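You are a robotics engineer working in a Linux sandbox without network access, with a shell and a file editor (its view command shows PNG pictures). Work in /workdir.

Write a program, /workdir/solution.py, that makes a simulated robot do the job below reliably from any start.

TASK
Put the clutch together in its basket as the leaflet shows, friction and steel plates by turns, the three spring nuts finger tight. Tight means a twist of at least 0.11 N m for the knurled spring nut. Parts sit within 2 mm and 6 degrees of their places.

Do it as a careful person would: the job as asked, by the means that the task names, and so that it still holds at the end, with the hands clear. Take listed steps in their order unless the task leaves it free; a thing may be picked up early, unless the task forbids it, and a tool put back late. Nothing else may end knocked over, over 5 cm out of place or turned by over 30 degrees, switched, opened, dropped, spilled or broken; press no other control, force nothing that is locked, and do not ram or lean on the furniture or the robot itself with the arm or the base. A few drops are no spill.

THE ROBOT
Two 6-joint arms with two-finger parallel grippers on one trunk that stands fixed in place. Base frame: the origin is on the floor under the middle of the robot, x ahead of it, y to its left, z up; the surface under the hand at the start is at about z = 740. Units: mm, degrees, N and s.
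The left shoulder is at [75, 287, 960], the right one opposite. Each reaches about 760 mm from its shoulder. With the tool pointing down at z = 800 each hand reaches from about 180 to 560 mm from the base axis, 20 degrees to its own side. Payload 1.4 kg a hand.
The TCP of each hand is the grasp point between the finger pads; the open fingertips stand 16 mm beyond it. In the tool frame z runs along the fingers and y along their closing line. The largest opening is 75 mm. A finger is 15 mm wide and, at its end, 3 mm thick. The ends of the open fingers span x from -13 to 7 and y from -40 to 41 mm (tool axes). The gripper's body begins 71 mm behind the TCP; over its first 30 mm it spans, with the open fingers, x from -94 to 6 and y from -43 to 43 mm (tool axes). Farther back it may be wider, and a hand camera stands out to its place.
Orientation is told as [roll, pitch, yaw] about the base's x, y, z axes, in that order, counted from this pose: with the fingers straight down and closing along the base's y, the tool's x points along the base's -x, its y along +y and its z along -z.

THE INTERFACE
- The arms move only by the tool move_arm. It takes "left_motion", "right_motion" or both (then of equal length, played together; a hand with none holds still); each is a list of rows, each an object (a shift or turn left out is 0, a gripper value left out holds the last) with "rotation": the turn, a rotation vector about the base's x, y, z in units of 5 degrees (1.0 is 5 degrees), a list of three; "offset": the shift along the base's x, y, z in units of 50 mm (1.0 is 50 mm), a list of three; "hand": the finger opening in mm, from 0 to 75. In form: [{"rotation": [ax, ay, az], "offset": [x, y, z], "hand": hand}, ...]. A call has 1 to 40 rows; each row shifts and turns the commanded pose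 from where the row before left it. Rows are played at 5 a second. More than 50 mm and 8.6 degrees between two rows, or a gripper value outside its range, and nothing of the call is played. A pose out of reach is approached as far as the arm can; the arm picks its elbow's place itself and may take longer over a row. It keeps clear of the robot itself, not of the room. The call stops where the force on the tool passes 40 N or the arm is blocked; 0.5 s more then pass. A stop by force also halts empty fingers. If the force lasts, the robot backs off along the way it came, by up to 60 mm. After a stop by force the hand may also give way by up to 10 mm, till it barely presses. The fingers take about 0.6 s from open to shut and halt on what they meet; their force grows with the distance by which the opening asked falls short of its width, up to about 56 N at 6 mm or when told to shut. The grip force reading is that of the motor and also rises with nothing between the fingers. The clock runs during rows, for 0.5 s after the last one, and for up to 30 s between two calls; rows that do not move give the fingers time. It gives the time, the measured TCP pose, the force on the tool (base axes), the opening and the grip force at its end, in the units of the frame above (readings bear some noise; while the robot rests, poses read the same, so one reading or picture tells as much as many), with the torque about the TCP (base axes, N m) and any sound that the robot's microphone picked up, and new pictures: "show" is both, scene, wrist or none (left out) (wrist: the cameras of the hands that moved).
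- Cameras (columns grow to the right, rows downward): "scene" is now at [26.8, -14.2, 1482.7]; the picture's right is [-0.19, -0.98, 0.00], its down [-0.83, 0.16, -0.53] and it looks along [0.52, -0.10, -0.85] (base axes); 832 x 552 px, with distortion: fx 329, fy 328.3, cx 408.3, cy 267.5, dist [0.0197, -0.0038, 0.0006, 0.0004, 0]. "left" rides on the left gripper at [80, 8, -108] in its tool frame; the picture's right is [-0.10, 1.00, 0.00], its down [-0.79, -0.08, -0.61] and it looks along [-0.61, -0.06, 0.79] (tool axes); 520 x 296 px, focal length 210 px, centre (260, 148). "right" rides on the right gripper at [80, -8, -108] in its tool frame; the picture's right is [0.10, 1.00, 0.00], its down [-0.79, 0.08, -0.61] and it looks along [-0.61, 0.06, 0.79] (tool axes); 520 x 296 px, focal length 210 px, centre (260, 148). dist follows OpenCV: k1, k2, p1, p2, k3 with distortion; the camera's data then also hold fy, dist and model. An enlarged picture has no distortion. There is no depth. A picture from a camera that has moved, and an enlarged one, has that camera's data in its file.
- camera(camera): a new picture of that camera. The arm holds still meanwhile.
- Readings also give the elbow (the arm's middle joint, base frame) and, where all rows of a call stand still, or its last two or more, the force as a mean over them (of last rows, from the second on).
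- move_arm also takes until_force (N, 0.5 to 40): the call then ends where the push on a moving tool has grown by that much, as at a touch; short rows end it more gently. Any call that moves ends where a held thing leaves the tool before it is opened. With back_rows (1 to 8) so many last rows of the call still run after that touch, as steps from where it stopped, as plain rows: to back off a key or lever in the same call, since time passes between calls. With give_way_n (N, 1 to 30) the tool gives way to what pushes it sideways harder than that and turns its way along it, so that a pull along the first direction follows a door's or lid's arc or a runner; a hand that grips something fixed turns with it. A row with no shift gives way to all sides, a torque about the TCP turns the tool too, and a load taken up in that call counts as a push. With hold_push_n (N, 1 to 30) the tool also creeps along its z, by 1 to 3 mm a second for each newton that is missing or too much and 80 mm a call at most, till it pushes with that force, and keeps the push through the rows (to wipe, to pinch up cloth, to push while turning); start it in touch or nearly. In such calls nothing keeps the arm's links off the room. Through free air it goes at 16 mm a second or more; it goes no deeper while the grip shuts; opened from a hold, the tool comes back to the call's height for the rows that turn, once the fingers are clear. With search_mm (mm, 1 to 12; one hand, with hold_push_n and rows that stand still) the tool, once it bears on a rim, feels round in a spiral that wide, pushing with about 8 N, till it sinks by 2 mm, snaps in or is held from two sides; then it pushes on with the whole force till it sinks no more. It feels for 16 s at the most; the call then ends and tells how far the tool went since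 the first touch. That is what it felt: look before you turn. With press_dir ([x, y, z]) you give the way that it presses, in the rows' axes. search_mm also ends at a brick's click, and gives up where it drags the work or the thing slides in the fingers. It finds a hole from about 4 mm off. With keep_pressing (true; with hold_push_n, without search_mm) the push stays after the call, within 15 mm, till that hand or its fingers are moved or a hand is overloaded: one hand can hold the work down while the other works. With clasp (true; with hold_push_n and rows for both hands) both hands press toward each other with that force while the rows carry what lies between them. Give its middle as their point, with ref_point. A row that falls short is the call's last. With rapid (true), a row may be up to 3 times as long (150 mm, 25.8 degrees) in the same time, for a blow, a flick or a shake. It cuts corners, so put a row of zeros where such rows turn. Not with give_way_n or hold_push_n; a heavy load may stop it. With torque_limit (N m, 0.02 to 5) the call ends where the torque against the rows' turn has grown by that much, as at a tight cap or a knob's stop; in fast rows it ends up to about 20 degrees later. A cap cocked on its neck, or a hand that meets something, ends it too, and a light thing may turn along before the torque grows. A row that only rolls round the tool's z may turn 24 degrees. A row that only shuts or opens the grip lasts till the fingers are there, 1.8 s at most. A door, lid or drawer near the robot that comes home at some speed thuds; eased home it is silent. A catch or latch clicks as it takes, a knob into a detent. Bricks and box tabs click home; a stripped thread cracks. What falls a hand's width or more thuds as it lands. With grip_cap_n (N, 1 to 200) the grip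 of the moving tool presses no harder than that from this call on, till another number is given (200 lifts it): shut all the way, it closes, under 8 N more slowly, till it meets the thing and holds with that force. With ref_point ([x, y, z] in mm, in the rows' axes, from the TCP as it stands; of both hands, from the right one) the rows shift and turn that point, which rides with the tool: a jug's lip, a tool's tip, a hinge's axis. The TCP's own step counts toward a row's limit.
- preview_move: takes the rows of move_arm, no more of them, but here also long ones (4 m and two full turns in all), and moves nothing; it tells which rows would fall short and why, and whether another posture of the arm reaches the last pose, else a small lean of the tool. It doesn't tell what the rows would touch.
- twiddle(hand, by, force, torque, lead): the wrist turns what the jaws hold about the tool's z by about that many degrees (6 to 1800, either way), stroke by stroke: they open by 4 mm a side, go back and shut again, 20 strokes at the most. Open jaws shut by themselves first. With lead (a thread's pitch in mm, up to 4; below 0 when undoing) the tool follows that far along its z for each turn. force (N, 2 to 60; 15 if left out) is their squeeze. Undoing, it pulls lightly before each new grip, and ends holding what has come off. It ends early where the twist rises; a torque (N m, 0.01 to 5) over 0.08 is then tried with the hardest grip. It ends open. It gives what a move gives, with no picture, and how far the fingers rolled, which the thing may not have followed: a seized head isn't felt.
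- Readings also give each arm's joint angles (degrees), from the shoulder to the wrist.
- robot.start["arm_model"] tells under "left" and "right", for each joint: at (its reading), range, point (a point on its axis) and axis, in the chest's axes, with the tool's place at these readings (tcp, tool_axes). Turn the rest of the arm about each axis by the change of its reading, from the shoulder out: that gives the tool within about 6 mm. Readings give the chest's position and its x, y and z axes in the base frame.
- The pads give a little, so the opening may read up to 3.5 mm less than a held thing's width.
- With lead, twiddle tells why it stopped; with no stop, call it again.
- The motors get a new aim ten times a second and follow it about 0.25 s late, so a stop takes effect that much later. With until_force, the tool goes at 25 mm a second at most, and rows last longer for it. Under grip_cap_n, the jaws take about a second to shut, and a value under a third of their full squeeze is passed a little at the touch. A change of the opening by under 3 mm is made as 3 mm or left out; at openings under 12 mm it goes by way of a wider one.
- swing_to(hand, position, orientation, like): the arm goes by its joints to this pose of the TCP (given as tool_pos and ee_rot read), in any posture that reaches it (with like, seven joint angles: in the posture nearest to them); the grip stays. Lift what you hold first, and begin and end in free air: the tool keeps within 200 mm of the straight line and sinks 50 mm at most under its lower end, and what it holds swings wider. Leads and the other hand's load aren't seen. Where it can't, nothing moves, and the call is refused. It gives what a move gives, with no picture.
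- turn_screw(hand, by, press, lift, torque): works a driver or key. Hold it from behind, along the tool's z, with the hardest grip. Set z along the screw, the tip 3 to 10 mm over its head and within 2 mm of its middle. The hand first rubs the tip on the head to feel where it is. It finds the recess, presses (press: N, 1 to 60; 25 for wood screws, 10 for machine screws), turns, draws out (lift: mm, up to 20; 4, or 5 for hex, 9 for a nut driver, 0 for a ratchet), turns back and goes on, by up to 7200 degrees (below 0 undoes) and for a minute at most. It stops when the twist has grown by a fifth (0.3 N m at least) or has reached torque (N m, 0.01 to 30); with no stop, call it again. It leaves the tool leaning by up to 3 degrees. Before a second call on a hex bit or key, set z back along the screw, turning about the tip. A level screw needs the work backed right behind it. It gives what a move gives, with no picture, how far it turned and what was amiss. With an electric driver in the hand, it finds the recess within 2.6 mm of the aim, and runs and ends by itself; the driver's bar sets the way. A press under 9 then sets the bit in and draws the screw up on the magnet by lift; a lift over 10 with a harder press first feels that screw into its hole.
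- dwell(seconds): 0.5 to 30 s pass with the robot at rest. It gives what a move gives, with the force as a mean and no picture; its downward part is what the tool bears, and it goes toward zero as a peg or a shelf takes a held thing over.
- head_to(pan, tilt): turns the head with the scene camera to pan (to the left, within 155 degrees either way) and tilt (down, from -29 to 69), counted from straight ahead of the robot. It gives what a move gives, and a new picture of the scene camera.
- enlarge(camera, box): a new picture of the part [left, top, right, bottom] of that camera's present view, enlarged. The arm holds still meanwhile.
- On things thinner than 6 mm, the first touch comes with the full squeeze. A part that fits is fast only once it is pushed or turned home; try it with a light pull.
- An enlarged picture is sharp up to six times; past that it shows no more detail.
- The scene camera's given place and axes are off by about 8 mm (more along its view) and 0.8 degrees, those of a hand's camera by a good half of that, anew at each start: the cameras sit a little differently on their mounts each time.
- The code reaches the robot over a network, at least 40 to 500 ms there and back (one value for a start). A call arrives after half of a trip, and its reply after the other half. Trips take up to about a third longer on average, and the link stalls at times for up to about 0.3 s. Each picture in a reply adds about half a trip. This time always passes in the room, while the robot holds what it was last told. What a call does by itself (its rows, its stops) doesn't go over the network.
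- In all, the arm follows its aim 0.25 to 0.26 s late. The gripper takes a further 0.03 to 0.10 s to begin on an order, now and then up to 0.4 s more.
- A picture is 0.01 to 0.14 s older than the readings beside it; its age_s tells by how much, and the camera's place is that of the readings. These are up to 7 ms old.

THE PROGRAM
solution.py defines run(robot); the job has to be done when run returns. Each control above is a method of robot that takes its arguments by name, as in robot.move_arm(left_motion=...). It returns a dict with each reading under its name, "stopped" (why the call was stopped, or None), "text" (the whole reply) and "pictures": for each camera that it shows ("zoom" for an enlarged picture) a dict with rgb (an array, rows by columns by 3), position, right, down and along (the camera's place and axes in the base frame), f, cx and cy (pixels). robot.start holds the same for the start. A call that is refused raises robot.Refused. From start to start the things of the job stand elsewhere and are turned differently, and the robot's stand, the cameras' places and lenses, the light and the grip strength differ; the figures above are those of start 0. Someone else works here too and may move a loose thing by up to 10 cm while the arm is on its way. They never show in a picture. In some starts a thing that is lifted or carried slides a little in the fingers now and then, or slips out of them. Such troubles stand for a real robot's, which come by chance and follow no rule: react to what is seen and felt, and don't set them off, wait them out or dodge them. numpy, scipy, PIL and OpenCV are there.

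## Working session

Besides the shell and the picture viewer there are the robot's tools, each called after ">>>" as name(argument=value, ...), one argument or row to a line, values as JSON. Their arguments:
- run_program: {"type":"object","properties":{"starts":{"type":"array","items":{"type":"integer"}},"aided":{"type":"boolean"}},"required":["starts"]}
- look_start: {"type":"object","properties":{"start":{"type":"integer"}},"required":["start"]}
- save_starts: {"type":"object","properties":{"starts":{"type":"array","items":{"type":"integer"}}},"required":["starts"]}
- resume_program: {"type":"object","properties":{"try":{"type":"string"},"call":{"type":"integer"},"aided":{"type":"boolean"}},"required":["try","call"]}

Start 0 reads:
clock: 0.0
left_tool_pos: [267.1, 72.6, 980.6]
left_ee_rot: [-1.1, -1.4, -0.3]
left_contact_force: [0.4, 0.6, 0.7]
left_moment: [0.03, -0.02, -0.03]
left_width: 75.1
left_gripper_force: 0.0
left_joint angles: [42.3, 13.0, 0.0, 89.8, 75.5, 90.1, 42.0]
left_elbow: [118.8, 246.8, 1217.0]
right_tool_pos: [310.5, -245.0, 979.9]
right_ee_rot: [0.7, -0.8, -0.2]
right_contact_force: [-0.4, -0.5, 0.1]
right_moment: [0.03, 0.01, 0.02]
right_width: 75.1
right_gripper_force: 0.0
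right_joint angles: [10.3, 5.2, 0.0, 99.1, 74.9, 89.5, 10.4]
right_elbow: [103.0, -292.0, 1223.1]
chest position: [0.1, 0.0, 959.9]
chest axes: [[1.0, -0.0004, 0.0], [0.0004, 1.0, 0.0], [0.0, 0.0, 1.0]]
head pan, tilt: [-11.0, 58.2]
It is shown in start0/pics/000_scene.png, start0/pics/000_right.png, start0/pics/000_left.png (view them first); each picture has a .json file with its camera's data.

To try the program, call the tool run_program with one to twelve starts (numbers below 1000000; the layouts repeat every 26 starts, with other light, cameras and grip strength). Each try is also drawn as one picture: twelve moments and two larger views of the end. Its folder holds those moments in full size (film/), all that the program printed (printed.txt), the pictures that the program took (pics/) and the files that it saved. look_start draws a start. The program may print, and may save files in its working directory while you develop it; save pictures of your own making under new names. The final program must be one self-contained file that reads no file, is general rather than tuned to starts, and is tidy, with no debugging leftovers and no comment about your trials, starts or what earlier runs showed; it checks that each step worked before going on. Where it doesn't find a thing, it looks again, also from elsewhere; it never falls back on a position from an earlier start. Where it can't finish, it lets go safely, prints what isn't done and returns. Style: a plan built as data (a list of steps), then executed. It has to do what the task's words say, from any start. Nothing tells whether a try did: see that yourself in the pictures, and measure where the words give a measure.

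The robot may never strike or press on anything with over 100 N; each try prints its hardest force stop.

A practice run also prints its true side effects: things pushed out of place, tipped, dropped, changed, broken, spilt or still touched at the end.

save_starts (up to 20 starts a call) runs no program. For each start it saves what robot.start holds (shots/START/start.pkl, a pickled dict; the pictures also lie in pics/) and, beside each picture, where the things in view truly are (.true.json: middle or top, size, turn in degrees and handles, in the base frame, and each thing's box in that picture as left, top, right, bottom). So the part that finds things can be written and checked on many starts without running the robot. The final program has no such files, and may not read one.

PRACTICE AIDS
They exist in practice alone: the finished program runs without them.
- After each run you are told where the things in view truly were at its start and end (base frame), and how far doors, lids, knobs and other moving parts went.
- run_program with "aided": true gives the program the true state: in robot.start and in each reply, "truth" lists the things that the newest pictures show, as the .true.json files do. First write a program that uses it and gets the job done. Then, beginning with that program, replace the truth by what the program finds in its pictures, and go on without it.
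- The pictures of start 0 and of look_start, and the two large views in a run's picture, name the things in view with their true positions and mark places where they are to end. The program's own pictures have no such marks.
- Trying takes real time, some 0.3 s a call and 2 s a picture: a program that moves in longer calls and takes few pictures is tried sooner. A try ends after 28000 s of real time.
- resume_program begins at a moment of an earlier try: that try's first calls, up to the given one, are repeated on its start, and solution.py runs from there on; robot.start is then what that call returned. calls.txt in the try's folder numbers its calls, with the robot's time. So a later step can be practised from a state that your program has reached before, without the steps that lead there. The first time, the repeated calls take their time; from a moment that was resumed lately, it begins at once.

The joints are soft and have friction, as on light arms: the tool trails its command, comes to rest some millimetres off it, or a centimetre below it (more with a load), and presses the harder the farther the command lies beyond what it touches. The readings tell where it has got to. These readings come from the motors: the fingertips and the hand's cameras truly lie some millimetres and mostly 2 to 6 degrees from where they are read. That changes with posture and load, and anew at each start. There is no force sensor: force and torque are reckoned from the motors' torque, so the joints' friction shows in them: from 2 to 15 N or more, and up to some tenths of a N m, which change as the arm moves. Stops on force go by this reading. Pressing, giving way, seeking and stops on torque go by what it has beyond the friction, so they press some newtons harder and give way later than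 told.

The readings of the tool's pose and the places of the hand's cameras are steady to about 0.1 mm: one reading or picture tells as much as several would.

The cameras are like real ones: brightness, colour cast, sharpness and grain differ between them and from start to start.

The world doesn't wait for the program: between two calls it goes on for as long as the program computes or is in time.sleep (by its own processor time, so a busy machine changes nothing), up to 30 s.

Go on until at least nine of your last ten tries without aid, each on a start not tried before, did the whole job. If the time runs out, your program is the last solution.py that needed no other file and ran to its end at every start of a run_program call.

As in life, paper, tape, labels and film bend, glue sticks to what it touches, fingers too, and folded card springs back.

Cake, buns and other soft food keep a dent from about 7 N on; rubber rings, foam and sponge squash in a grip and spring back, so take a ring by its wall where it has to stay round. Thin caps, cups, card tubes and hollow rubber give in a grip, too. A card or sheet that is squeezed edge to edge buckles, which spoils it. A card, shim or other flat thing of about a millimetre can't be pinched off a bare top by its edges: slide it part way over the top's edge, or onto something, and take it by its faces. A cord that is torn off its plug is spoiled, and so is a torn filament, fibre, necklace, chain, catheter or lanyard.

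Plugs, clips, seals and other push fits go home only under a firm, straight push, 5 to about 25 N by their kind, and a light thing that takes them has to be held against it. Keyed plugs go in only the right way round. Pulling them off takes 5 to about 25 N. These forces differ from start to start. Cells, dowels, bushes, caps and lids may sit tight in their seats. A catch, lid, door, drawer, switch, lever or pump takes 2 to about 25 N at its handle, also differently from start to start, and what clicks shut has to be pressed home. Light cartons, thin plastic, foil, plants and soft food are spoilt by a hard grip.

```bash
cd /workdir; ls -laR . | head -50; cat start0/pics/*.json; nproc; python3 -V
```

```text
.:
total 16
drwxr-xr-x  4 agent agent 4096 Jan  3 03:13 .
drwxr-xr-x 22 root  root  4096 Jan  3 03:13 ..
drwxr-xr-x  2 agent agent 4096 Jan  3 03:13 pics
drwxr-xr-x  3 agent agent 4096 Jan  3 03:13 start0

./pics:
total 8
drwxr-xr-x 2 agent agent 4096 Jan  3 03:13 .
drwxr-xr-x 4 agent agent 4096 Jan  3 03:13 ..

./start0:
total 12
drwxr-xr-x 3 agent agent 4096 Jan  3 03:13 .
drwxr-xr-x 4 agent agent 4096 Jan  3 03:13 ..
drwxr-xr-x 2 agent agent 4096 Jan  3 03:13 pics

./start0/pics:
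total 960
drwxr-xr-x 2 agent agent   4096 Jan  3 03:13 .
drwxr-xr-x 3 agent agent   4096 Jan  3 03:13 ..
-rw-r--r-- 1 agent agent    197 Jan  1  1970 000_left.json
-rw-r--r-- 1 agent agent 197610 Jan  1  1970 000_left.png
-rw-r--r-- 1 agent agent    197 Jan  1  1970 000_right.json
-rw-r--r-- 1 agent agent 219447 Jan  1  1970 000_right.png
-rw-r--r-- 1 agent agent    269 Jan  1  1970 000_scene.json
-rw-r--r-- 1 agent agent 537469 Jan  1  1970 000_scene.png
{"position": [184.4, 82.3, 1086.9], "right": [0.1028, 0.9946, -0.0151], "down": [0.7723, -0.0703, 0.6313], "along": [0.6269, -0.0765, -0.7753], "f": 209.6, "cx": 260.0, "cy": 148.0, "age_s": 0.037}{"position": [229.8, -254.2, 1087.3], "right": [-0.0942, 0.9954, 0.0118], "down": [0.7797, 0.0664, 0.6227], "along": [0.6191, 0.0679, -0.7824], "f": 209.6, "cx": 260.0, "cy": 148.0, "age_s": 0.041}{"position": [26.8, -14.2, 1482.7], "right": [-0.1917, -0.9814, 0.0], "down": [-0.8342, 0.163, -0.5268], "along": [0.517, -0.101, -0.85], "f": 329.0, "cx": 408.3, "cy": 267.5, "fy": 328.3, "dist": [0.0197, -0.0038, 0.0006, 0.0004, 0], "model": "radial", "age_s": 0.045}2
Python 3.13.15
```

View /workdir/start0/pics/000_scene.png

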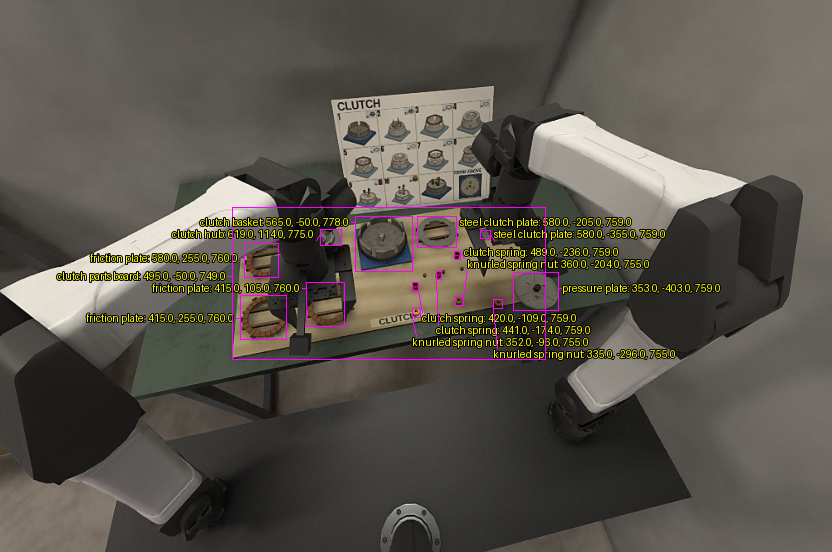

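View /workdir/start0/pics/000_right.png

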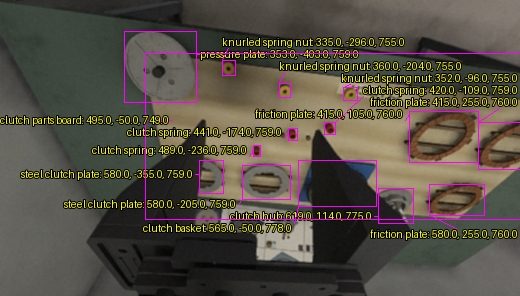

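View /workdir/start0/pics/000_left.png

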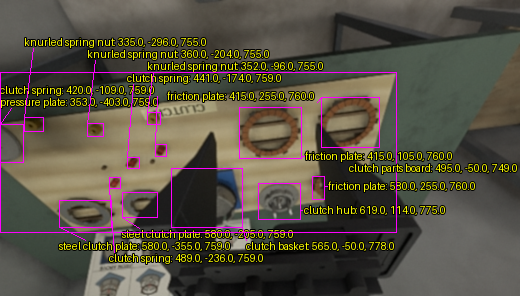

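>>> save_starts(
  starts=[0,1,2,3,4,5,6,7,8,9,10,11,12],
)

```text
shots/0: start.pkl, pics/000_scene.true.json, pics/000_right.true.json, pics/000_left.true.json
shots/1: start.pkl, pics/000_scene.true.json, pics/000_right.true.json, pics/000_left.true.json
shots/2: start.pkl, pics/000_scene.true.json, pics/000_right.true.json, pics/000_left.true.json
shots/3: start.pkl, pics/000_scene.true.json, pics/000_right.true.json, pics/000_left.true.json
shots/4: start.pkl, pics/000_scene.true.json, pics/000_right.true.json, pics/000_left.true.json
shots/5: start.pkl, pics/000_scene.true.json, pics/000_right.true.json, pics/000_left.true.json
shots/6: start.pkl, pics/000_scene.true.json, pics/000_right.true.json, pics/000_left.true.json
shots/7: start.pkl, pics/000_scene.true.json, pics/000_right.true.json, pics/000_left.true.json
shots/8: start.pkl, pics/000_scene.true.json, pics/000_right.true.json, pics/000_left.true.json
shots/9: start.pkl, pics/000_scene.true.json, pics/000_right.true.json, pics/000_left.true.json
shots/10: start.pkl, pics/000_scene.true.json, pics/000_right.true.json, pics/000_left.true.json
shots/11: start.pkl, pics/000_scene.true.json, pics/000_right.true.json, pics/000_left.true.json
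shots/12: start.pkl, pics/000_scene.true.json, pics/000_right.true.json, pics/000_left.true.json
```

```bash
cd /workdir; ls -R shots | head -40; cat shots/0/pics/*scene*.true.json
```

```text
shots:
0
1
10
11
12
2
3
4
5
6
7
8
9

shots/0:
pics
start.pkl

shots/0/pics:
000_left.json
000_left.png
000_left.true.json
000_right.json
000_right.png
000_right.true.json
000_scene.json
000_scene.png
000_scene.true.json

shots/1:
pics
start.pkl

shots/1/pics:
000_left.json
000_left.png
000_left.true.json
000_right.json
000_right.png
{"time_s": 0.0, "things": [{"name": "clutch hub", "centre": [619.0, 114.0, 775.0], "size": [106.0, 106.0, 51.0], "yaw": 101.0, "tilt": 0, "foot_top_z": [749.0, 800.0], "box": [320, 229, 341, 245]}, {"name": "friction plate", "centre": [580.0, 255.0, 760.0], "size": [119.0, 109.0, 4.0], "yaw": -90.0, "tilt": 0, "foot_top_z": [758.0, 761.0], "box": [244, 243, 278, 277]}, {"name": "steel clutch plate", "centre": [580.0, -205.0, 759.0], "size": [108.0, 108.0, 2.0], "yaw": -90.0, "tilt": 0, "foot_top_z": [758.0, 760.0], "box": [417, 216, 456, 247]}, {"name": "friction plate", "centre": [415.0, 255.0, 760.0], "size": [119.0, 109.0, 4.0], "yaw": -90.0, "tilt": 0, "foot_top_z": [758.0, 761.0], "box": [240, 295, 286, 339]}, {"name": "steel clutch plate", "centre": [580.0, -355.0, 759.0], "size": [108.0, 108.0, 2.0], "yaw": -90.0, "tilt": 0, "foot_top_z": [758.0, 760.0], "box": [480, 230, 490, 238]}, {"name": "friction plate", "centre": [415.0, 105.0, 760.0], "size": [119.0, 109.0, 4.0], "yaw": -90.0, "tilt": 0, "foot_top_z": [758.0, 761.0], "box": [306, 282, 344, 326]}, {"name": "pressure plate", "centre": [353.0, -403.0, 759.0], "size": [107.0, 107.0, 20.0], "yaw": -170.0, "tilt": 0, "foot_top_z": [749.0, 769.0], "box": [513, 272, 558, 310]}, {"name": "clutch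 spring", "centre": [420.0, -109.0, 759.0], "size": [15.0, 15.0, 20.0], "yaw": 171.0, "tilt": 0, "foot_top_z": [749.0, 769.0], "box": [412, 282, 418, 291]}, {"name": "clutch spring", "centre": [441.0, -174.0, 759.0], "size": [15.0, 15.0, 20.0], "yaw": -63.0, "tilt": 0, "foot_top_z": [749.0, 769.0], "box": [436, 271, 441, 279]}, {"name": "clutch spring", "centre": [489.0, -236.0, 759.0], "size": [15.0, 15.0, 20.0], "yaw": -149.0, "tilt": 0, "foot_top_z": [749.0, 769.0], "box": [454, 251, 460, 259]}, {"name": "knurled spring nut", "centre": [352.0, -96.0, 755.0], "size": [18.0, 18.0, 13.0], "yaw": 162.0, "tilt": 0, "foot_top_z": [749.0, 762.0], "box": [412, 308, 420, 317]}, {"name": "knurled spring nut", "centre": [360.0, -204.0, 755.0], "size": [18.0, 18.0, 13.0], "yaw": -100.0, "tilt": 0, "foot_top_z": [749.0, 762.0], "box": [455, 296, 463, 305]}, {"name": "knurled spring nut", "centre": [335.0, -296.0, 755.0], "size": [18.0, 18.0, 13.0], "yaw": -109.0, "tilt": 0, "foot_top_z": [749.0, 762.0], "box": [493, 299, 502, 308]}, {"name": "clutch parts board", "centre": [495.0, -50.0, 749.0], "size": [760.0, 330.0, 18.0], "yaw": -90.0, "tilt": 0, "foot_top_z": [740.0, 758.0], "box": [232, 207, 545, 359]}, {"name": "clutch basket", "centre": [565.0, -50.0, 778.0], "size": [136.0, 136.0, 59.0], "yaw": -90.0, "tilt": 0, "foot_top_z": [749.0, 808.0], "box": [355, 216, 412, 271]}]}
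```

```bash
cd /workdir; cat > dump.py <<'E'
import json,pickle,sys,glob
for s in range(13):
    seen={}
    for c in ['scene','left','right']:
        for t in json.load(open(f'shots/{s}/pics/000_{c}.true.json'))['things']:
            seen[(t['name'],tuple(t['centre']))]=t
    print('---',s)
    for k in sorted(seen): print('  ',k,seen[k]['yaw'],seen[k]['size'])
    if s>3:break
st=pickle.load(open('shots/0/start.pkl','rb'))
for k,v in st.items():
    if k!='pictures': print(k,v)
E
python3 dump.py
python3 -c "
from PIL import Image
ims=[Image.open(f'shots/{s}/pics/000_scene.png').crop((150,60,690,420)) for s in range(12)]
W=Image.new('RGB',(540*3,360*4))
for i,m in enumerate(ims): W.paste(m,((i%3)*540,(i//3)*360))
W.save('pics/all.png')"
```

```text
--- 0
   ('clutch basket', (565.0, -50.0, 778.0)) -90.0 [136.0, 136.0, 59.0]
   ('clutch hub', (619.0, 114.0, 775.0)) 101.0 [106.0, 106.0, 51.0]
   ('clutch parts board', (495.0, -50.0, 749.0)) -90.0 [760.0, 330.0, 18.0]
   ('clutch spring', (420.0, -109.0, 759.0)) 171.0 [15.0, 15.0, 20.0]
   ('clutch spring', (441.0, -174.0, 759.0)) -63.0 [15.0, 15.0, 20.0]
   ('clutch spring', (489.0, -236.0, 759.0)) -149.0 [15.0, 15.0, 20.0]
   ('friction plate', (415.0, 105.0, 760.0)) -90.0 [119.0, 109.0, 4.0]
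   ('friction plate', (415.0, 255.0, 760.0)) -90.0 [119.0, 109.0, 4.0]
   ('friction plate', (580.0, 255.0, 760.0)) -90.0 [119.0, 109.0, 4.0]
   ('knurled spring nut', (335.0, -296.0, 755.0)) -109.0 [18.0, 18.0, 13.0]
   ('knurled spring nut', (352.0, -96.0, 755.0)) 162.0 [18.0, 18.0, 13.0]
   ('knurled spring nut', (360.0, -204.0, 755.0)) -100.0 [18.0, 18.0, 13.0]
   ('pressure plate', (353.0, -403.0, 759.0)) -170.0 [107.0, 107.0, 20.0]
   ('steel clutch plate', (580.0, -355.0, 759.0)) -90.0 [108.0, 108.0, 2.0]
   ('steel clutch plate', (580.0, -205.0, 759.0)) -90.0 [108.0, 108.0, 2.0]
--- 1
   ('clutch basket', (615.0, 0.0, 778.0)) -90.0 [136.0, 136.0, 59.0]
   ('clutch hub', (704.0, 169.0, 775.0)) 11.0 [106.0, 106.0, 51.0]
   ('clutch parts board', (545.0, 0.0, 749.0)) -90.0 [760.0, 330.0, 18.0]
   ('clutch spring', (480.0, -190.0, 759.0)) -172.0 [15.0, 15.0, 20.0]
   ('clutch spring', (500.0, -90.0, 759.0)) -90.0 [15.0, 15.0, 20.0]
   ('clutch spring', (537.0, -129.0, 759.0)) -13.0 [15.0, 15.0, 20.0]
   ('friction plate', (465.0, 155.0, 760.0)) -90.0 [119.0, 109.0, 4.0]
   ('friction plate', (465.0, 305.0, 760.0)) -90.0 [119.0, 109.0, 4.0]
   ('friction plate', (630.0, 305.0, 760.0)) -90.0 [119.0, 109.0, 4.0]
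   ('knurled spring nut', (405.0, -78.0, 755.0)) -132.0 [18.0, 18.0, 13.0]
   ('knurled spring nut', (424.0, -207.0, 755.0)) 6.0 [18.0, 18.0, 13.0]
   ('knurled spring nut', (440.0, -116.0, 755.0)) -94.0 [18.0, 18.0, 13.0]
   ('pressure plate', (404.0, -379.0, 759.0)) 54.0 [107.0, 107.0, 20.0]
   ('steel clutch plate', (630.0, -305.0, 759.0)) -90.0 [108.0, 108.0, 2.0]
   ('steel clutch plate', (630.0, -155.0, 759.0)) -90.0 [108.0, 108.0, 2.0]
--- 2
   ('clutch basket', (565.0, 0.0, 778.0)) -90.0 [136.0, 136.0, 59.0]
   ('clutch hub', (671.0, 175.0, 773.0)) 93.0 [106.0, 106.0, 51.0]
   ('clutch parts board', (495.0, 0.0, 749.0)) -90.0 [760.0, 330.0, 18.0]
   ('clutch spring', (450.0, -140.0, 759.0)) -90.0 [15.0, 15.0, 20.0]
   ('clutch spring', (450.0, -90.0, 759.0)) -90.0 [15.0, 15.0, 20.0]
   ('clutch spring', (485.0, -174.0, 759.0)) 25.0 [15.0, 15.0, 20.0]
   ('friction plate', (415.0, 155.0, 760.0)) -90.0 [119.0, 109.0, 4.0]
   ('friction plate', (415.0, 305.0, 760.0)) -90.0 [119.0, 109.0, 4.0]
   ('friction plate', (580.0, 305.0, 760.0)) -90.0 [119.0, 109.0, 4.0]
   ('knurled spring nut', (311.0, -209.0, 746.0)) 27.0 [18.0, 18.0, 13.0]
   ('knurled spring nut', (372.0, -72.0, 755.0)) -179.0 [18.0, 18.0, 13.0]
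   ('knurled spring nut', (418.0, -156.0, 755.0)) -68.0 [18.0, 18.0, 13.0]
   ('pressure plate', (417.0, -378.0, 759.0)) 120.0 [107.0, 107.0, 20.0]
   ('steel clutch plate', (580.0, -305.0, 759.0)) -90.0 [108.0, 108.0, 2.0]
   ('steel clutch plate', (580.0, -155.0, 759.0)) -90.0 [108.0, 108.0, 2.0]
--- 3
   ('clutch basket', (515.0, -100.0, 778.0)) -90.0 [136.0, 136.0, 59.0]
   ('clutch hub', (600.0, 57.0, 775.0)) 73.0 [106.0, 106.0, 51.0]
   ('clutch parts board', (445.0, -100.0, 749.0)) -90.0 [760.0, 330.0, 18.0]
   ('clutch spring', (408.0, -301.0, 759.0)) -123.0 [15.0, 15.0, 20.0]
   ('clutch spring', (415.0, -176.0, 759.0)) 77.0 [15.0, 15.0, 20.0]
   ('clutch spring', (449.0, -233.0, 759.0)) 26.0 [15.0, 15.0, 20.0]
   ('friction plate', (365.0, 55.0, 760.0)) -90.0 [119.0, 109.0, 4.0]
   ('friction plate', (365.0, 205.0, 760.0)) -90.0 [119.0, 109.0, 4.0]
   ('friction plate', (530.0, 205.0, 760.0)) -90.0 [119.0, 109.0, 4.0]
   ('knurled spring nut', (312.0, -193.0, 755.0)) 170.0 [18.0, 18.0, 13.0]
   ('knurled spring nut', (355.0, -228.0, 755.0)) 88.0 [18.0, 18.0, 13.0]
   ('knurled spring nut', (365.0, -298.0, 755.0)) -4.0 [18.0, 18.0, 13.0]
   ('leaflet', (749.0, -323.0, 873.0)) -86.0 [420.0, 193.0, 265.0]
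   ('pressure plate', (316.0, -392.0, 759.0)) 11.0 [107.0, 107.0, 20.0]
   ('steel clutch plate', (530.0, -405.0, 759.0)) -90.0 [108.0, 108.0, 2.0]
   ('steel clutch plate', (530.0, -255.0, 759.0)) -90.0 [108.0, 108.0, 2.0]
--- 4
   ('clutch basket', (565.0, -100.0, 778.0)) -90.0 [136.0, 136.0, 59.0]
   ('clutch hub', (580.0, 55.0, 775.0)) -90.0 [106.0, 106.0, 51.0]
   ('clutch parts board', (495.0, -100.0, 749.0)) -90.0 [760.0, 330.0, 18.0]
   ('clutch spring', (450.0, -190.0, 759.0)) -90.0 [15.0, 15.0, 20.0]
   ('clutch spring', (453.0, -277.0, 759.0)) 37.0 [15.0, 15.0, 20.0]
   ('clutch spring', (488.0, -225.0, 759.0)) -79.0 [15.0, 15.0, 20.0]
   ('friction plate', (415.0, 55.0, 760.0)) -90.0 [119.0, 109.0, 4.0]
   ('friction plate', (415.0, 205.0, 760.0)) -90.0 [119.0, 109.0, 4.0]
   ('friction plate', (580.0, 205.0, 760.0)) -90.0 [119.0, 109.0, 4.0]
   ('knurled spring nut', (343.0, -313.0, 755.0)) 14.0 [18.0, 18.0, 13.0]
   ('knurled spring nut', (411.0, -255.0, 755.0)) 87.0 [18.0, 18.0, 13.0]
   ('knurled spring nut', (428.0, -152.0, 755.0)) -176.0 [18.0, 18.0, 13.0]
   ('pressure plate', (382.0, -440.0, 759.0)) -172.0 [107.0, 107.0, 20.0]
   ('steel clutch plate', (580.0, -405.0, 759.0)) -90.0 [108.0, 108.0, 2.0]
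   ('steel clutch plate', (580.0, -255.0, 759.0)) -90.0 [108.0, 108.0, 2.0]
stopped None
text clock: 0.0
left_tool_pos: [267.1, 72.6, 980.6]
left_ee_rot: [-1.1, -1.4, -0.3]
left_contact_force: [0.4, 0.6, 0.7]
left_moment: [0.03, -0.02, -0.03]
left_width: 75.1
left_gripper_force: 0.0
left_joint angles: [42.3, 13.0, 0.0, 89.8, 75.5, 90.1, 42.0]
left_elbow: [118.8, 246.8, 1217.0]
right_tool_pos: [310.5, -245.0, 979.9]
right_ee_rot: [0.7, -0.8, -0.2]
right_contact_force: [-0.4, -0.5, 0.1]
right_moment: [0.03, 0.01, 0.02]
right_width: 75.1
right_gripper_force: 0.0
right_joint angles: [10.3, 5.2, 0.0, 99.1, 74.9, 89.5, 10.4]
right_elbow: [103.0, -292.0, 1223.1]
chest position: [0.1, 0.0, 959.9]
chest axes: [[1.0, -0.0004, 0.0], [0.0004, 1.0, 0.0], [0.0, 0.0, 1.0]]
head pan, tilt: [-11.0, 58.2]
clock 0.0
left_tool_pos [267.1, 72.6, 980.6]
left_ee_rot [-1.1, -1.4, -0.3]
left_contact_force [0.4, 0.6, 0.7]
left_moment [0.03, -0.02, -0.03]
left_width 75.1
left_gripper_force 0.0
left_joint angles [42.3, 13.0, 0.0, 89.8, 75.5, 90.1, 42.0]
left_elbow [118.8, 246.8, 1217.0]
right_tool_pos [310.5, -245.0, 979.9]
right_ee_rot [0.7, -0.8, -0.2]
right_contact_force [-0.4, -0.5, 0.1]
right_moment [0.03, 0.01, 0.02]
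right_width 75.1
right_gripper_force 0.0
right_joint angles [10.3, 5.2, 0.0, 99.1, 74.9, 89.5, 10.4]
right_elbow [103.0, -292.0, 1223.1]
chest position [0.1, 0.0, 959.9]
chest axes [[1.0, -0.0004, 0.0], [0.0004, 1.0, 0.0], [0.0, 0.0, 1.0]]
head pan, tilt [-11.0, 58.2]
arm_model {'left': {'at': [42.26, 12.96, 0.0, 89.76, 75.54, 90.14, 42.02], 'range': [[-148.0, 173.0], [-88.0, 118.0], [0.0, 0.0], [2.0, 175.0], [-88.0, 88.0], [2.0, 178.0], [-118.0, 118.0]], 'point': [[60.0, 300.0, -40.9], [74.8, 286.5, 0.0], [74.8, 286.5, 0.0], [118.6, 246.7, 257.3], [305.3, 77.1, 261.9], [336.2, 49.1, 189.1], [307.8, 74.9, 152.6]], 'axis': [[0.0, 0.0, -1.0], [0.6725, 0.7401, 0.0], [0.0, 0.0, 0.0], [0.6725, 0.7401, 0.0], [0.6725, 0.7401, 0.0], [0.7398, -0.6722, 0.0305], [-0.0241, 0.0187, 0.9995]], 'slides': [False, False, False, False, False, False, False], 'tcp': [267.0, 72.7, 20.6], 'tool_axes': [[-0.9997, 0.004, -0.0242], [0.0045, 0.9998, -0.0186], [0.0241, -0.0187, -0.9995]]}, 'right': {'at': [10.27, 5.18, 0.0, 99.07, 74.88, 89.47, 10.41], 'range': [[-148.0, 173.0], [-88.0, 118.0], [0.0, 0.0], [2.0, 175.0], [-88.0, 88.0], [2.0, 178.0], [-118.0, 118.0]], 'point': [[60.0, -300.0, -40.9], [79.7, -296.4, 0.0], [79.7, -296.4, 0.0], [103.1, -292.2, 262.9], [351.3, -247.2, 260.8], [391.3, -240.0, 187.4], [352.9, -246.6, 151.5]], 'axis': [[0.0, 0.0, 1.0], [-0.1783, 0.984, 0.0], [0.0, 0.0, 0.0], [-0.1783, 0.984, 0.0], [-0.1783, 0.984, 0.0], [-0.9839, -0.1782, -0.0151], [0.0132, 0.0118, -0.9998]], 'slides': [False, False, False, False, False, False, False], 'tcp': [310.6, -245.0, 19.9], 'tool_axes': [[-0.9999, 0.0025, -0.0132], [0.0023, 0.9999, 0.0118], [0.0132, 0.0118, -0.9998]]}}
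```

View /workdir/pics/all.png

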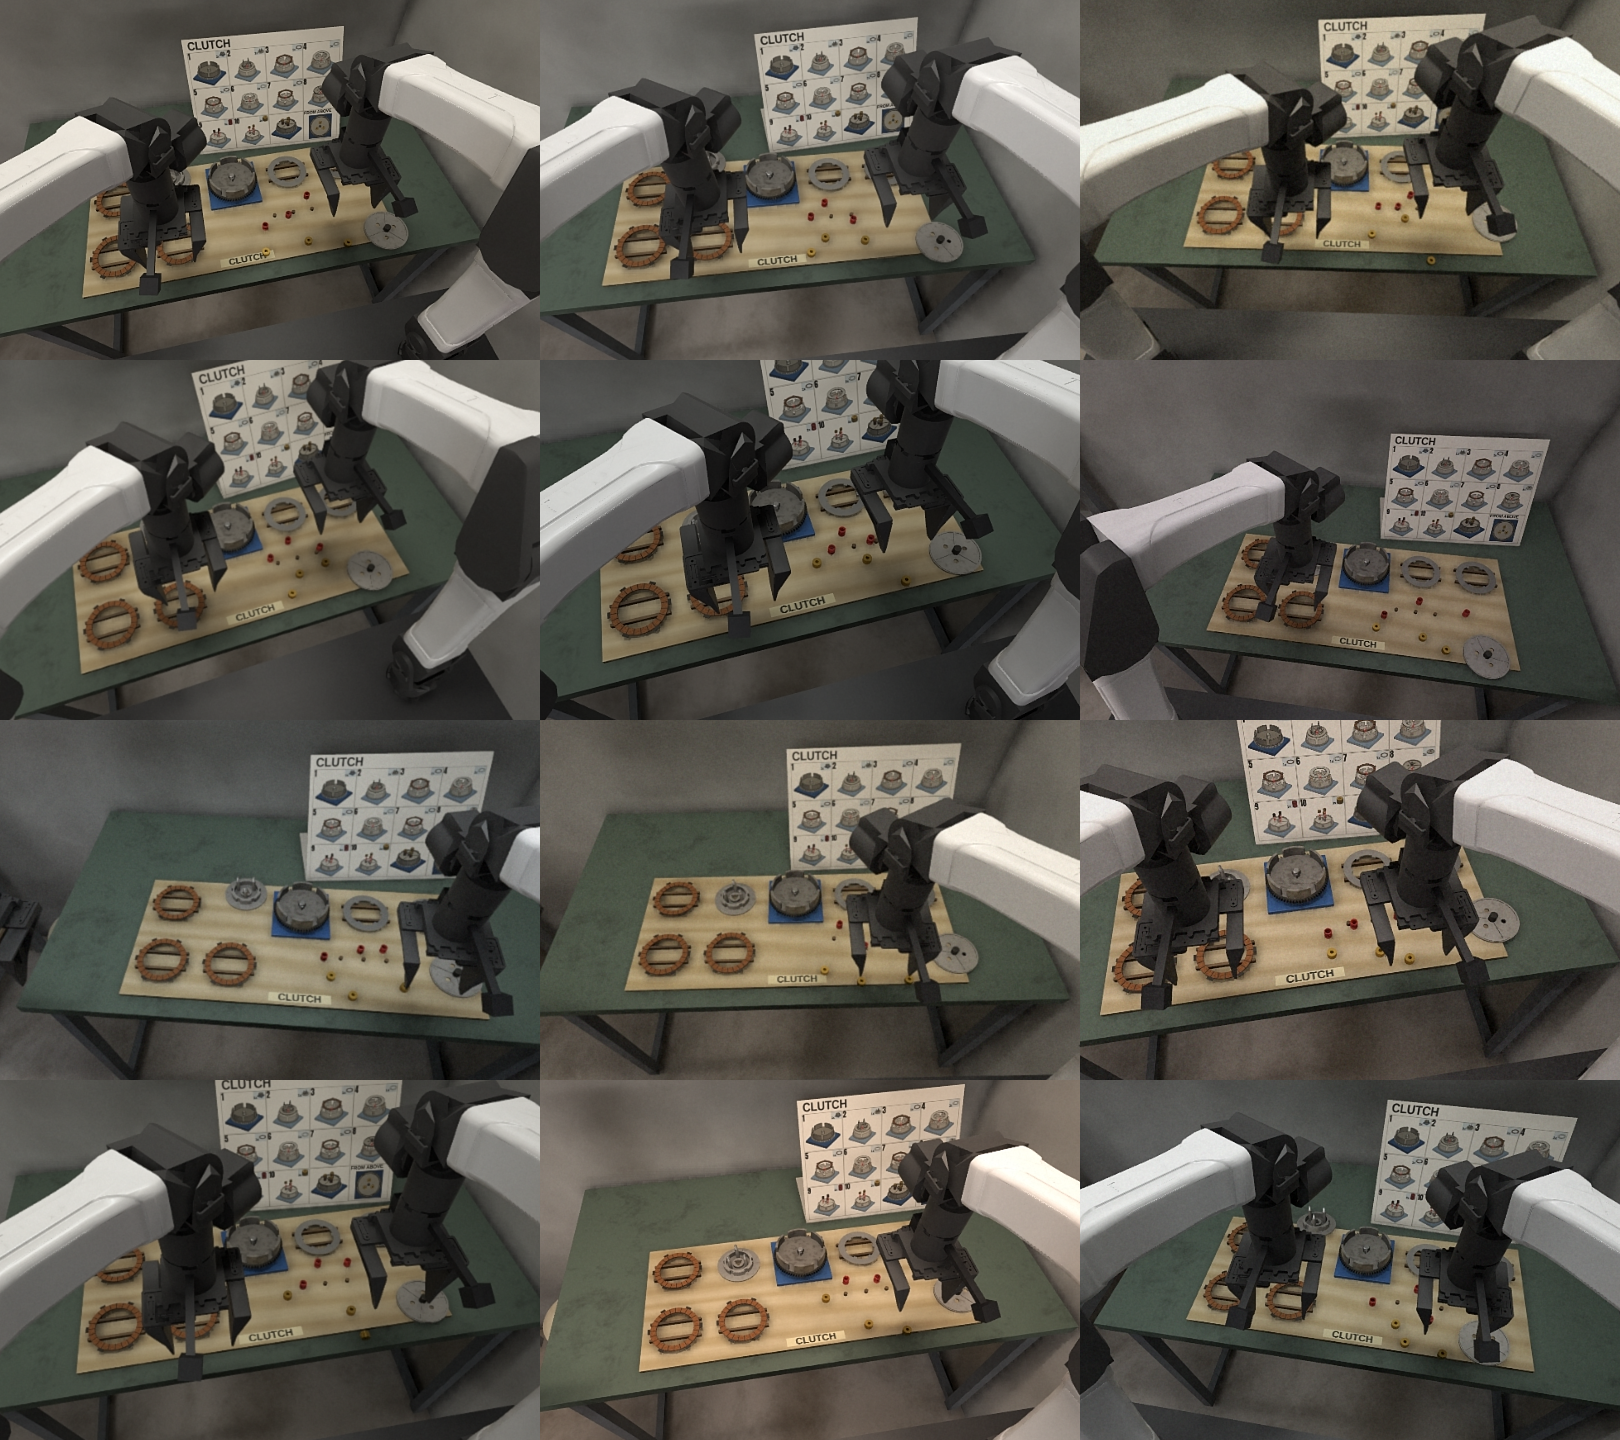

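```bash
cd /workdir; cat > solution.py <<'E'
import numpy as np
from PIL import Image
def run(robot):
    def sv(r,n,k='zoom'):
        Image.fromarray(r['pictures'][k]['rgb']).save(n+'.png')
        p=r['pictures'][k]
        print(n,{a:b for a,b in p.items() if a!='rgb'},p['rgb'].shape)
    print(robot.start.keys())
    print(dir(robot))
    r=robot.move_arm(left_motion=[{'offset':[0,1,0]}]*6,right_motion=[{'offset':[0,-1,0]}]*6,show='scene')
    print(r['text'])
    sv(r,'sc','scene')
    sv(robot.enlarge(camera='scene',box=[325,80,500,215]),'leaf')
    for i in range(4):
        for j in range(3):
            x=[338,372,410,448][i]+j*4; y=[105,140,172][j]-i*3
            sv(robot.enlarge(camera='scene',box=[x-8,y-6,x+50,y+42]),f'leaf{j}{i}')
    sv(robot.enlarge(camera='scene',box=[300,200,430,290]),'b')
    sv(robot.enlarge(camera='scene',box=[400,200,530,290]),'c')
    sv(robot.enlarge(camera='scene',box=[230,230,360,345]),'d')
    sv(robot.enlarge(camera='scene',box=[400,240,570,330]),'e')
E
```

```text
(no output)
```

>>> run_program(
  starts=[0],
  aided=true,
)

```text
start 0: the program ran to its end; ended at 14 s after 18 calls; force stops 0; side effects: none; picture: runs/002_start0/film.png
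truly, at the start (base frame, mm): clutch hub middle [619.0, 114.0, 775.0], turned 101.0 degrees; friction plate middle [580.0, 255.0, 760.0], turned -90.0 degrees; steel clutch plate middle [580.0, -205.0, 759.0], turned -90.0 degrees; friction plate middle [415.0, 255.0, 760.0], turned -90.0 degrees; steel clutch plate middle [580.0, -355.0, 759.0], turned -90.0 degrees; friction plate middle [415.0, 105.0, 760.0], turned -90.0 degrees; pressure plate middle [353.0, -403.0, 759.0], turned -170.0 degrees; clutch spring middle [420.0, -109.0, 759.0], turned 171.0 degrees; clutch spring middle [441.0, -174.0, 759.0], turned -63.0 degrees; clutch spring middle [489.0, -236.0, 759.0], turned -149.0 degrees; knurled spring nut middle [352.0, -96.0, 755.0], turned 162.0 degrees; knurled spring nut middle [360.0, -204.0, 755.0], turned -100.0 degrees; knurled spring nut middle [335.0, -296.0, 755.0], turned -109.0 degrees; clutch parts board middle [495.0, -50.0, 749.0], turned -90.0 degrees; clutch basket middle [565.0, -50.0, 778.0], turned -90.0 degrees
truly, at the end (base frame, mm): clutch hub middle [619.0, 114.0, 775.0], turned 101.0 degrees; friction plate middle [580.0, 255.0, 760.0], turned -90.0 degrees; steel clutch plate middle [580.0, -205.0, 759.0], turned -90.0 degrees; friction plate middle [415.0, 255.0, 760.0], turned -90.0 degrees; steel clutch plate middle [580.0, -355.0, 759.0], turned -90.0 degrees; friction plate middle [415.0, 105.0, 760.0], turned -90.0 degrees; pressure plate middle [353.0, -403.0, 759.0], turned -170.0 degrees; clutch spring middle [420.0, -109.0, 759.0], turned 171.0 degrees; clutch spring middle [441.0, -174.0, 759.0], turned -63.0 degrees; clutch spring middle [489.0, -236.0, 759.0], turned -149.0 degrees; knurled spring nut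 middle [352.0, -96.0, 755.0], turned 162.0 degrees; knurled spring nut middle [360.0, -204.0, 755.0], turned -100.0 degrees; knurled spring nut middle [335.0, -296.0, 755.0], turned -109.0 degrees
2.7]), 'right': array([-0.1913, -0.9815,  0.    ]), 'down': array([-0.8343,  0.1626, -0.5268]), 'along': array([ 0.5171, -0.1008, -0.85  ]), 'f': 3795.0, 'cx': 155.0, 'cy': 2008.2, 'age_s': 0.019} (550, 832, 3)
leaf12 {'position': array([  26.8,  -14.2, 1482.7]), 'right': array([-0.1913, -0.9815,  0.    ]), 'down': array([-0.8343,  0.1626, -0.5268]), 'along': array([ 0.5171, -0.1008, -0.85  ]), 'f': 3781.9, 'cx': 109.8, 'cy': 1602.7, 'age_s': 0.042} (550, 832, 3)
leaf22 {'position': array([  26.8,  -14.2, 1482.7]), 'right': array([-0.1913, -0.9815,  0.    ]), 'down': array([-0.8343,  0.1626, -0.5268]), 'along': array([ 0.5171, -0.1008, -0.85  ]), 'f': 3775.4, 'cx': 64.5, 'cy': 1234.3, 'age_s': 0.035} (550, 832, 3)
leaf03 {'position': array([  26.8,  -14.2, 1482.7]), 'right': array([-0.1913, -0.9815,  0.    ]), 'down': array([-0.8343,  0.1626, -0.5268]), 'along': array([ 0.5171, -0.1008, -0.85  ]), 'f': 3788.5, 'cx': -279.9, 'cy': 2038.9, 'age_s': 0.035} (550, 832, 3)
leaf13 {'position': array([  26.8,  -14.2, 1482.7]), 'right': array([-0.1913, -0.9815,  0.    ]), 'down': array([-0.8343,  0.1626, -0.5268]), 'along': array([ 0.5171, -0.1008, -0.85  ]), 'f': 3781.9, 'cx': -325.2, 'cy': 1635.9, 'age_s': 0.041} (550, 832, 3)
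leaf23 {'position': array([  26.8,  -14.2, 1482.7]), 'right': array([-0.1913, -0.9815,  0.    ]), 'down': array([-0.8343,  0.1626, -0.5268]), 'along': array([ 0.5171, -0.1008, -0.85  ]), 'f': 3769.0, 'cx': -369.1, 'cy': 1266.2, 'age_s': 0.025} (550, 832, 3)
b {'position': array([  26.8,  -14.2, 1482.7]), 'right': array([-0.1913, -0.9815,  0.    ]), 'down': array([-0.8343,  0.1626, -0.5268]), 'along': array([ 0.5171, -0.1008, -0.85  ]), 'f': 2008.7, 'cx': 679.7, 'cy': 412.7, 'age_s': 0.018} (550, 832, 3)
c {'position': array([  26.8,  -14.2, 1482.7]), 'right': array([-0.1913, -0.9815,  0.    ]), 'down': array([-0.8343,  0.1626, -0.5268]), 'along': array([ 0.5171, -0.1008, -0.85  ]), 'f': 2008.7, 'cx': 70.9, 'cy': 412.7, 'age_s': 0.041} (550, 832, 3)
d {'position': array([  26.8,  -14.2, 1482.7]), 'right': array([-0.1913, -0.9815,  0.    ]), 'down': array([-0.8343,  0.1626, -0.5268]), 'along': array([ 0.5171, -0.1008, -0.85  ]), 'f': 1573.5, 'cx': 955.4, 'cy': 179.6, 'age_s': 0.037} (550, 832, 3)
e {'position': array([  26.8,  -14.2, 1482.7]), 'right': array([-0.1913, -0.9815,  0.    ]), 'down': array([-0.8343,  0.1626, -0.5268]), 'along': array([ 0.5171, -0.1008, -0.85  ]), 'f': 1617.4, 'cx': 40.9, 'cy': 189.0, 'age_s': 0.017} (550, 832, 3)
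```

>>> look_start(
  start=7,
)

```text
clock: 0.0
left_tool_pos: [278.8, 435.6, 1007.0]
left_ee_rot: [0.8, 0.8, 0.3]
left_contact_force: [-0.4, 0.2, -0.5]
left_moment: [-0.01, 0.04, -0.02]
left_width: 74.9
left_gripper_force: 0.0
left_joint angles: [-26.8, 5.7, 0.0, 92.6, 82.1, 91.1, -26.5]
left_elbow: [101.1, 321.1, 1223.0]
right_tool_pos: [299.5, -144.1, 979.3]
right_ee_rot: [0.6, 0.0, 0.2]
right_contact_force: [0.2, -0.2, 0.5]
right_moment: [0.01, 0.01, 0.0]
right_width: 74.9
right_gripper_force: 0.0
right_joint angles: [28.6, 11.0, 0.0, 92.7, 76.0, 89.4, 28.3]
right_elbow: [121.8, -266.0, 1219.0]
chest position: [-0.0, -0.1, 960.1]
chest axes: [[1.0, -0.0004, 0.0], [0.0004, 1.0, 0.0], [0.0, 0.0, 1.0]]
head pan, tilt: [-0.4, 56.0]
pictures: runs/003_start7/pics/000_scene.png, runs/003_start7/pics/000_right.png, runs/003_start7/pics/000_left.png
```

View /workdir/runs/002_start0/leaf.png

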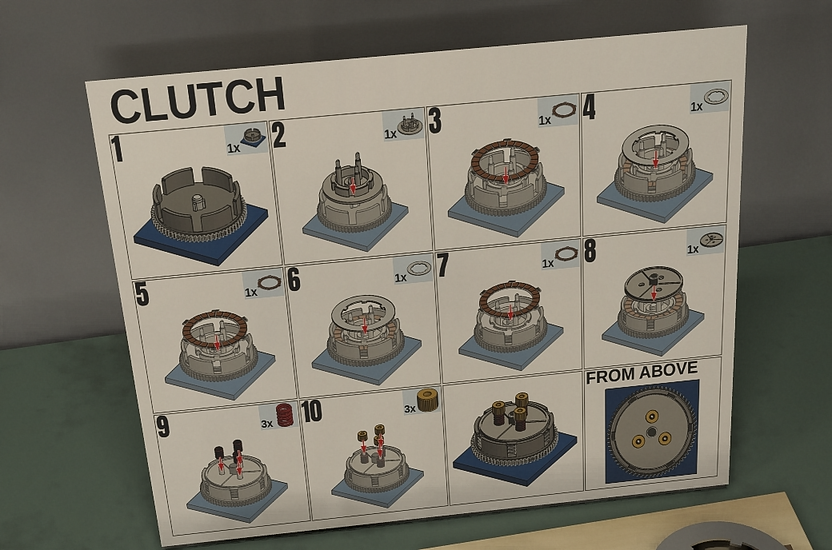

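View /workdir/runs/002_start0/film.png

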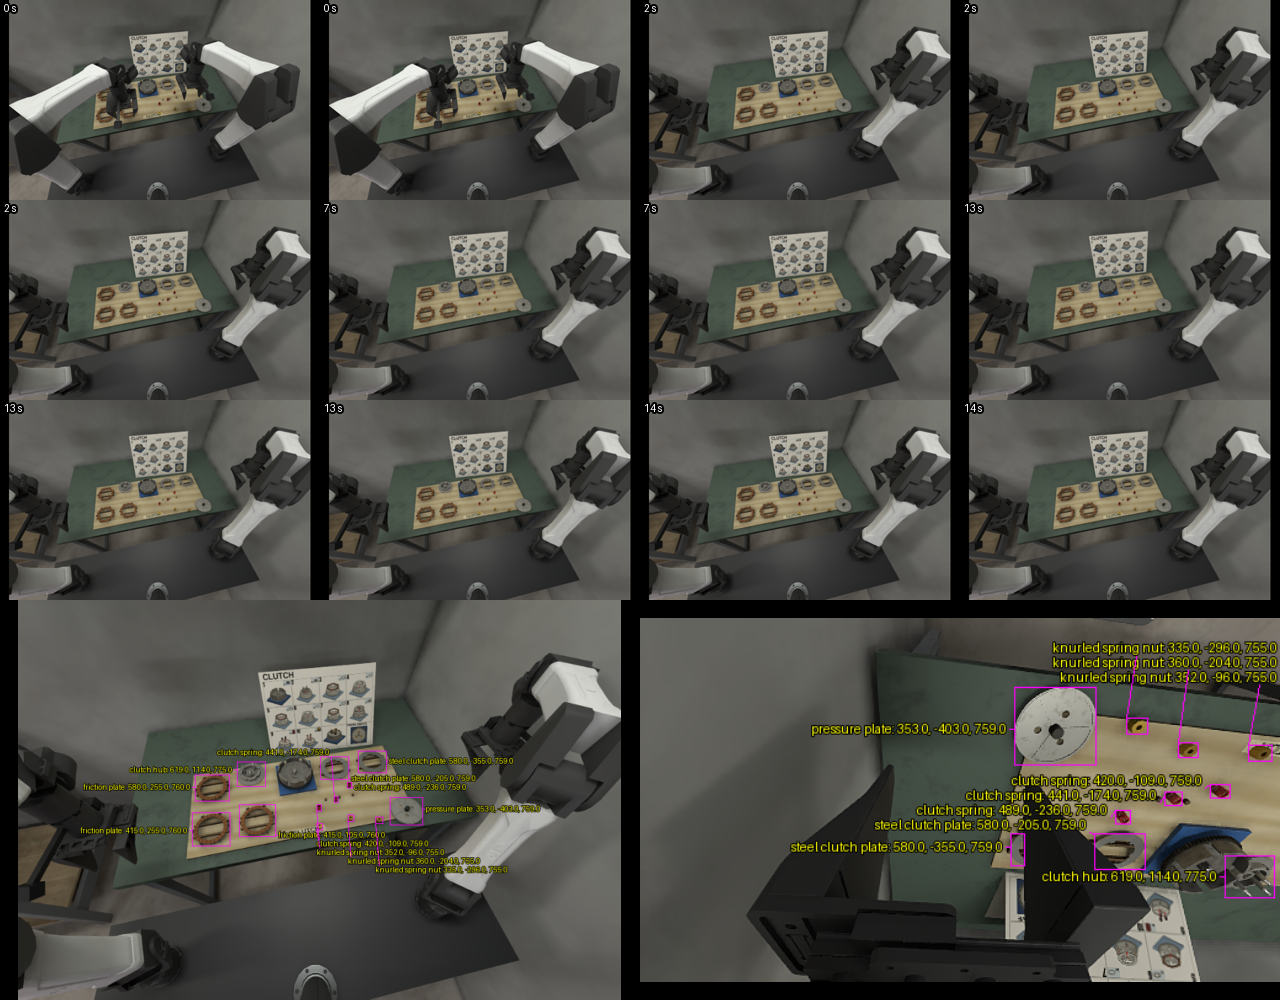

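```bash
cd /workdir; ls runs/002_start0 runs/002_start0/*/; head -c 2500 runs/002_start0/printed.txt
```

```text
runs/002_start0:
b.png
c.png
calls.txt
d.png
e.png
film
film.png
leaf.png
leaf00.png
leaf01.png
leaf02.png
leaf03.png
leaf10.png
leaf11.png
leaf12.png
leaf13.png
leaf20.png
leaf21.png
leaf22.png
leaf23.png
pics
printed.txt
sc.png
solution.py

runs/002_start0/film/:
00_0s.png
01_0s.png
02_2s.png
03_2s.png
04_2s.png
05_7s.png
06_7s.png
07_13s.png
08_13s.png
09_13s.png
10_14s.png
11_14s.png

runs/002_start0/pics/:
000_left.json
000_left.png
000_right.json
000_right.png
000_scene.json
000_scene.png
001_scene.json
001_scene.png
002_zoom.json
002_zoom.png
003_zoom.json
003_zoom.png
004_zoom.json
004_zoom.png
005_zoom.json
005_zoom.png
006_zoom.json
006_zoom.png
007_zoom.json
007_zoom.png
008_zoom.json
008_zoom.png
009_zoom.json
009_zoom.png
011_zoom.json
011_zoom.png
012_zoom.json
012_zoom.png
013_zoom.json
013_zoom.png
014_zoom.json
014_zoom.png
015_zoom.json
015_zoom.png
016_zoom.json
016_zoom.png
017_zoom.json
017_zoom.png
018_zoom.json
018_zoom.png
020_zoom.json
020_zoom.png
dict_keys(['stopped', 'text', 'clock', 'left_tool_pos', 'left_ee_rot', 'left_contact_force', 'left_moment', 'left_width', 'left_gripper_force', 'left_joint angles', 'left_elbow', 'right_tool_pos', 'right_ee_rot', 'right_contact_force', 'right_moment', 'right_width', 'right_gripper_force', 'right_joint angles', 'right_elbow', 'chest position', 'chest axes', 'head pan, tilt', 'truth', 'pictures', 'arm_model'])
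['Refused', '__class__', '__copy__', '__deepcopy__', '__delattr__', '__dict__', '__dir__', '__doc__', '__eq__', '__firstlineno__', '__format__', '__ge__', '__getattr__', '__getattribute__', '__getstate__', '__gt__', '__hash__', '__init__', '__init_subclass__', '__le__', '__lt__', '__module__', '__ne__', '__new__', '__reduce__', '__reduce_ex__', '__repr__', '__setattr__', '__sizeof__', '__static_attributes__', '__str__', '__subclasshook__', '__weakref__', '_answer', '_n', 'start']
clock: 1.9
left_tool_pos: [260.7, 374.0, 980.9]
left_ee_rot: [-0.5, -0.7, -0.1]
left_contact_force: [-5.4, -2.5, -3.1]
left_moment: [0.09, 0.07, 0.13]
left_width: 75.1
left_gripper_force: 0.0
left_joint angles: [-17.3, -4.1, 0.0, 108.2, 75.4, 89.3, -17.4]
left_elbow: [60.9, 300.1, 1223.1]
right_tool_pos: [309.1, -544.3, 980.4]
right_ee_rot: [-0.4, -1.0, -0.3]
right_contact_force: [-6.5, 6.6, -4.8]
right_moment: [-0.15, -0.05, -0.09]
right_width: 75.1
right_gripper_force: 0.1
right_joint angles: [-39.9, 23.7, 0.0, 75.5, 79.7, 89.7, -39.6]
right_elbow: [157.2, -381.3, 1202.1]
left joints allow a turn about the tool's z of: [100.0, -150.0]
right joints allow a turn about the tool's z of: [160.0, -80.0]
chest position: [0.1, 0.0, 959.9]
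chest axes: [[1.0, 0.0, 0.0], [0.0, 1.0, 0.0], [0.0, 0.0, 1.0]]
head pan, tilt: [-11.0, 58.2]
sc {'position': array([  26.8,  -14.2, 1482.7]), 'right': array([-0.1914, -0.9815,  0.    ]), 'down': array([-0.8343,  0.1626, -0.5268]), 'along': array([ 0.5171, -0.1008, -0.85  ]), 'f': 329.0, 'cx': 408.3, 'cy': 267.5, 'fy': 328.3, 'dist': array([ 0.0197, -0.0038,  0.0006,  0.0004,  0.    ]), 'model': 'radial', 'age_s': 0.017} (552, 832, 3)
leaf {'position': array([  26.8,  -14.2, 1482.7]), 'right': array([-0.1913, -0.9815,  0.    ]), 'down': array([-0.8343,  0.1626, -0.5268]), 'along': array([ 0.5171, -0.1008, -0.85  ]), 'f': 1346.6, 'cx': 399.0, 'cy': 765.2, 'age_s': 0.041} (550, 832, 3)
leaf00 {'position': array([  26.8,  -14.2, 1482.7]), 'right': array([-0.1913, -0.9815,  0.    ]), 'down': array([-0.8343,  0.1626, -0.5268]), 'along': array([ 0.5171, 
```

```bash
cd /workdir/runs/002_start0; python3 -c "
from PIL import Image
W=Image.new('RGB',(1664,1100))
for i,n in enumerate('bcde'): W.paste(Image.open(n+'.png'),((i%2)*832,(i//2)*550))
W.save('/workdir/pics/a.png')
W=Image.new('RGB',(4*480,3*450))
for j in range(3):
  for i in range(4): W.paste(Image.open(f'leaf{j}{i}.png').crop((120,0,720,550)).resize((480,450)),(i*480,j*450))
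W.save('/workdir/pics/b.png')"
```

```text
(no output)
```

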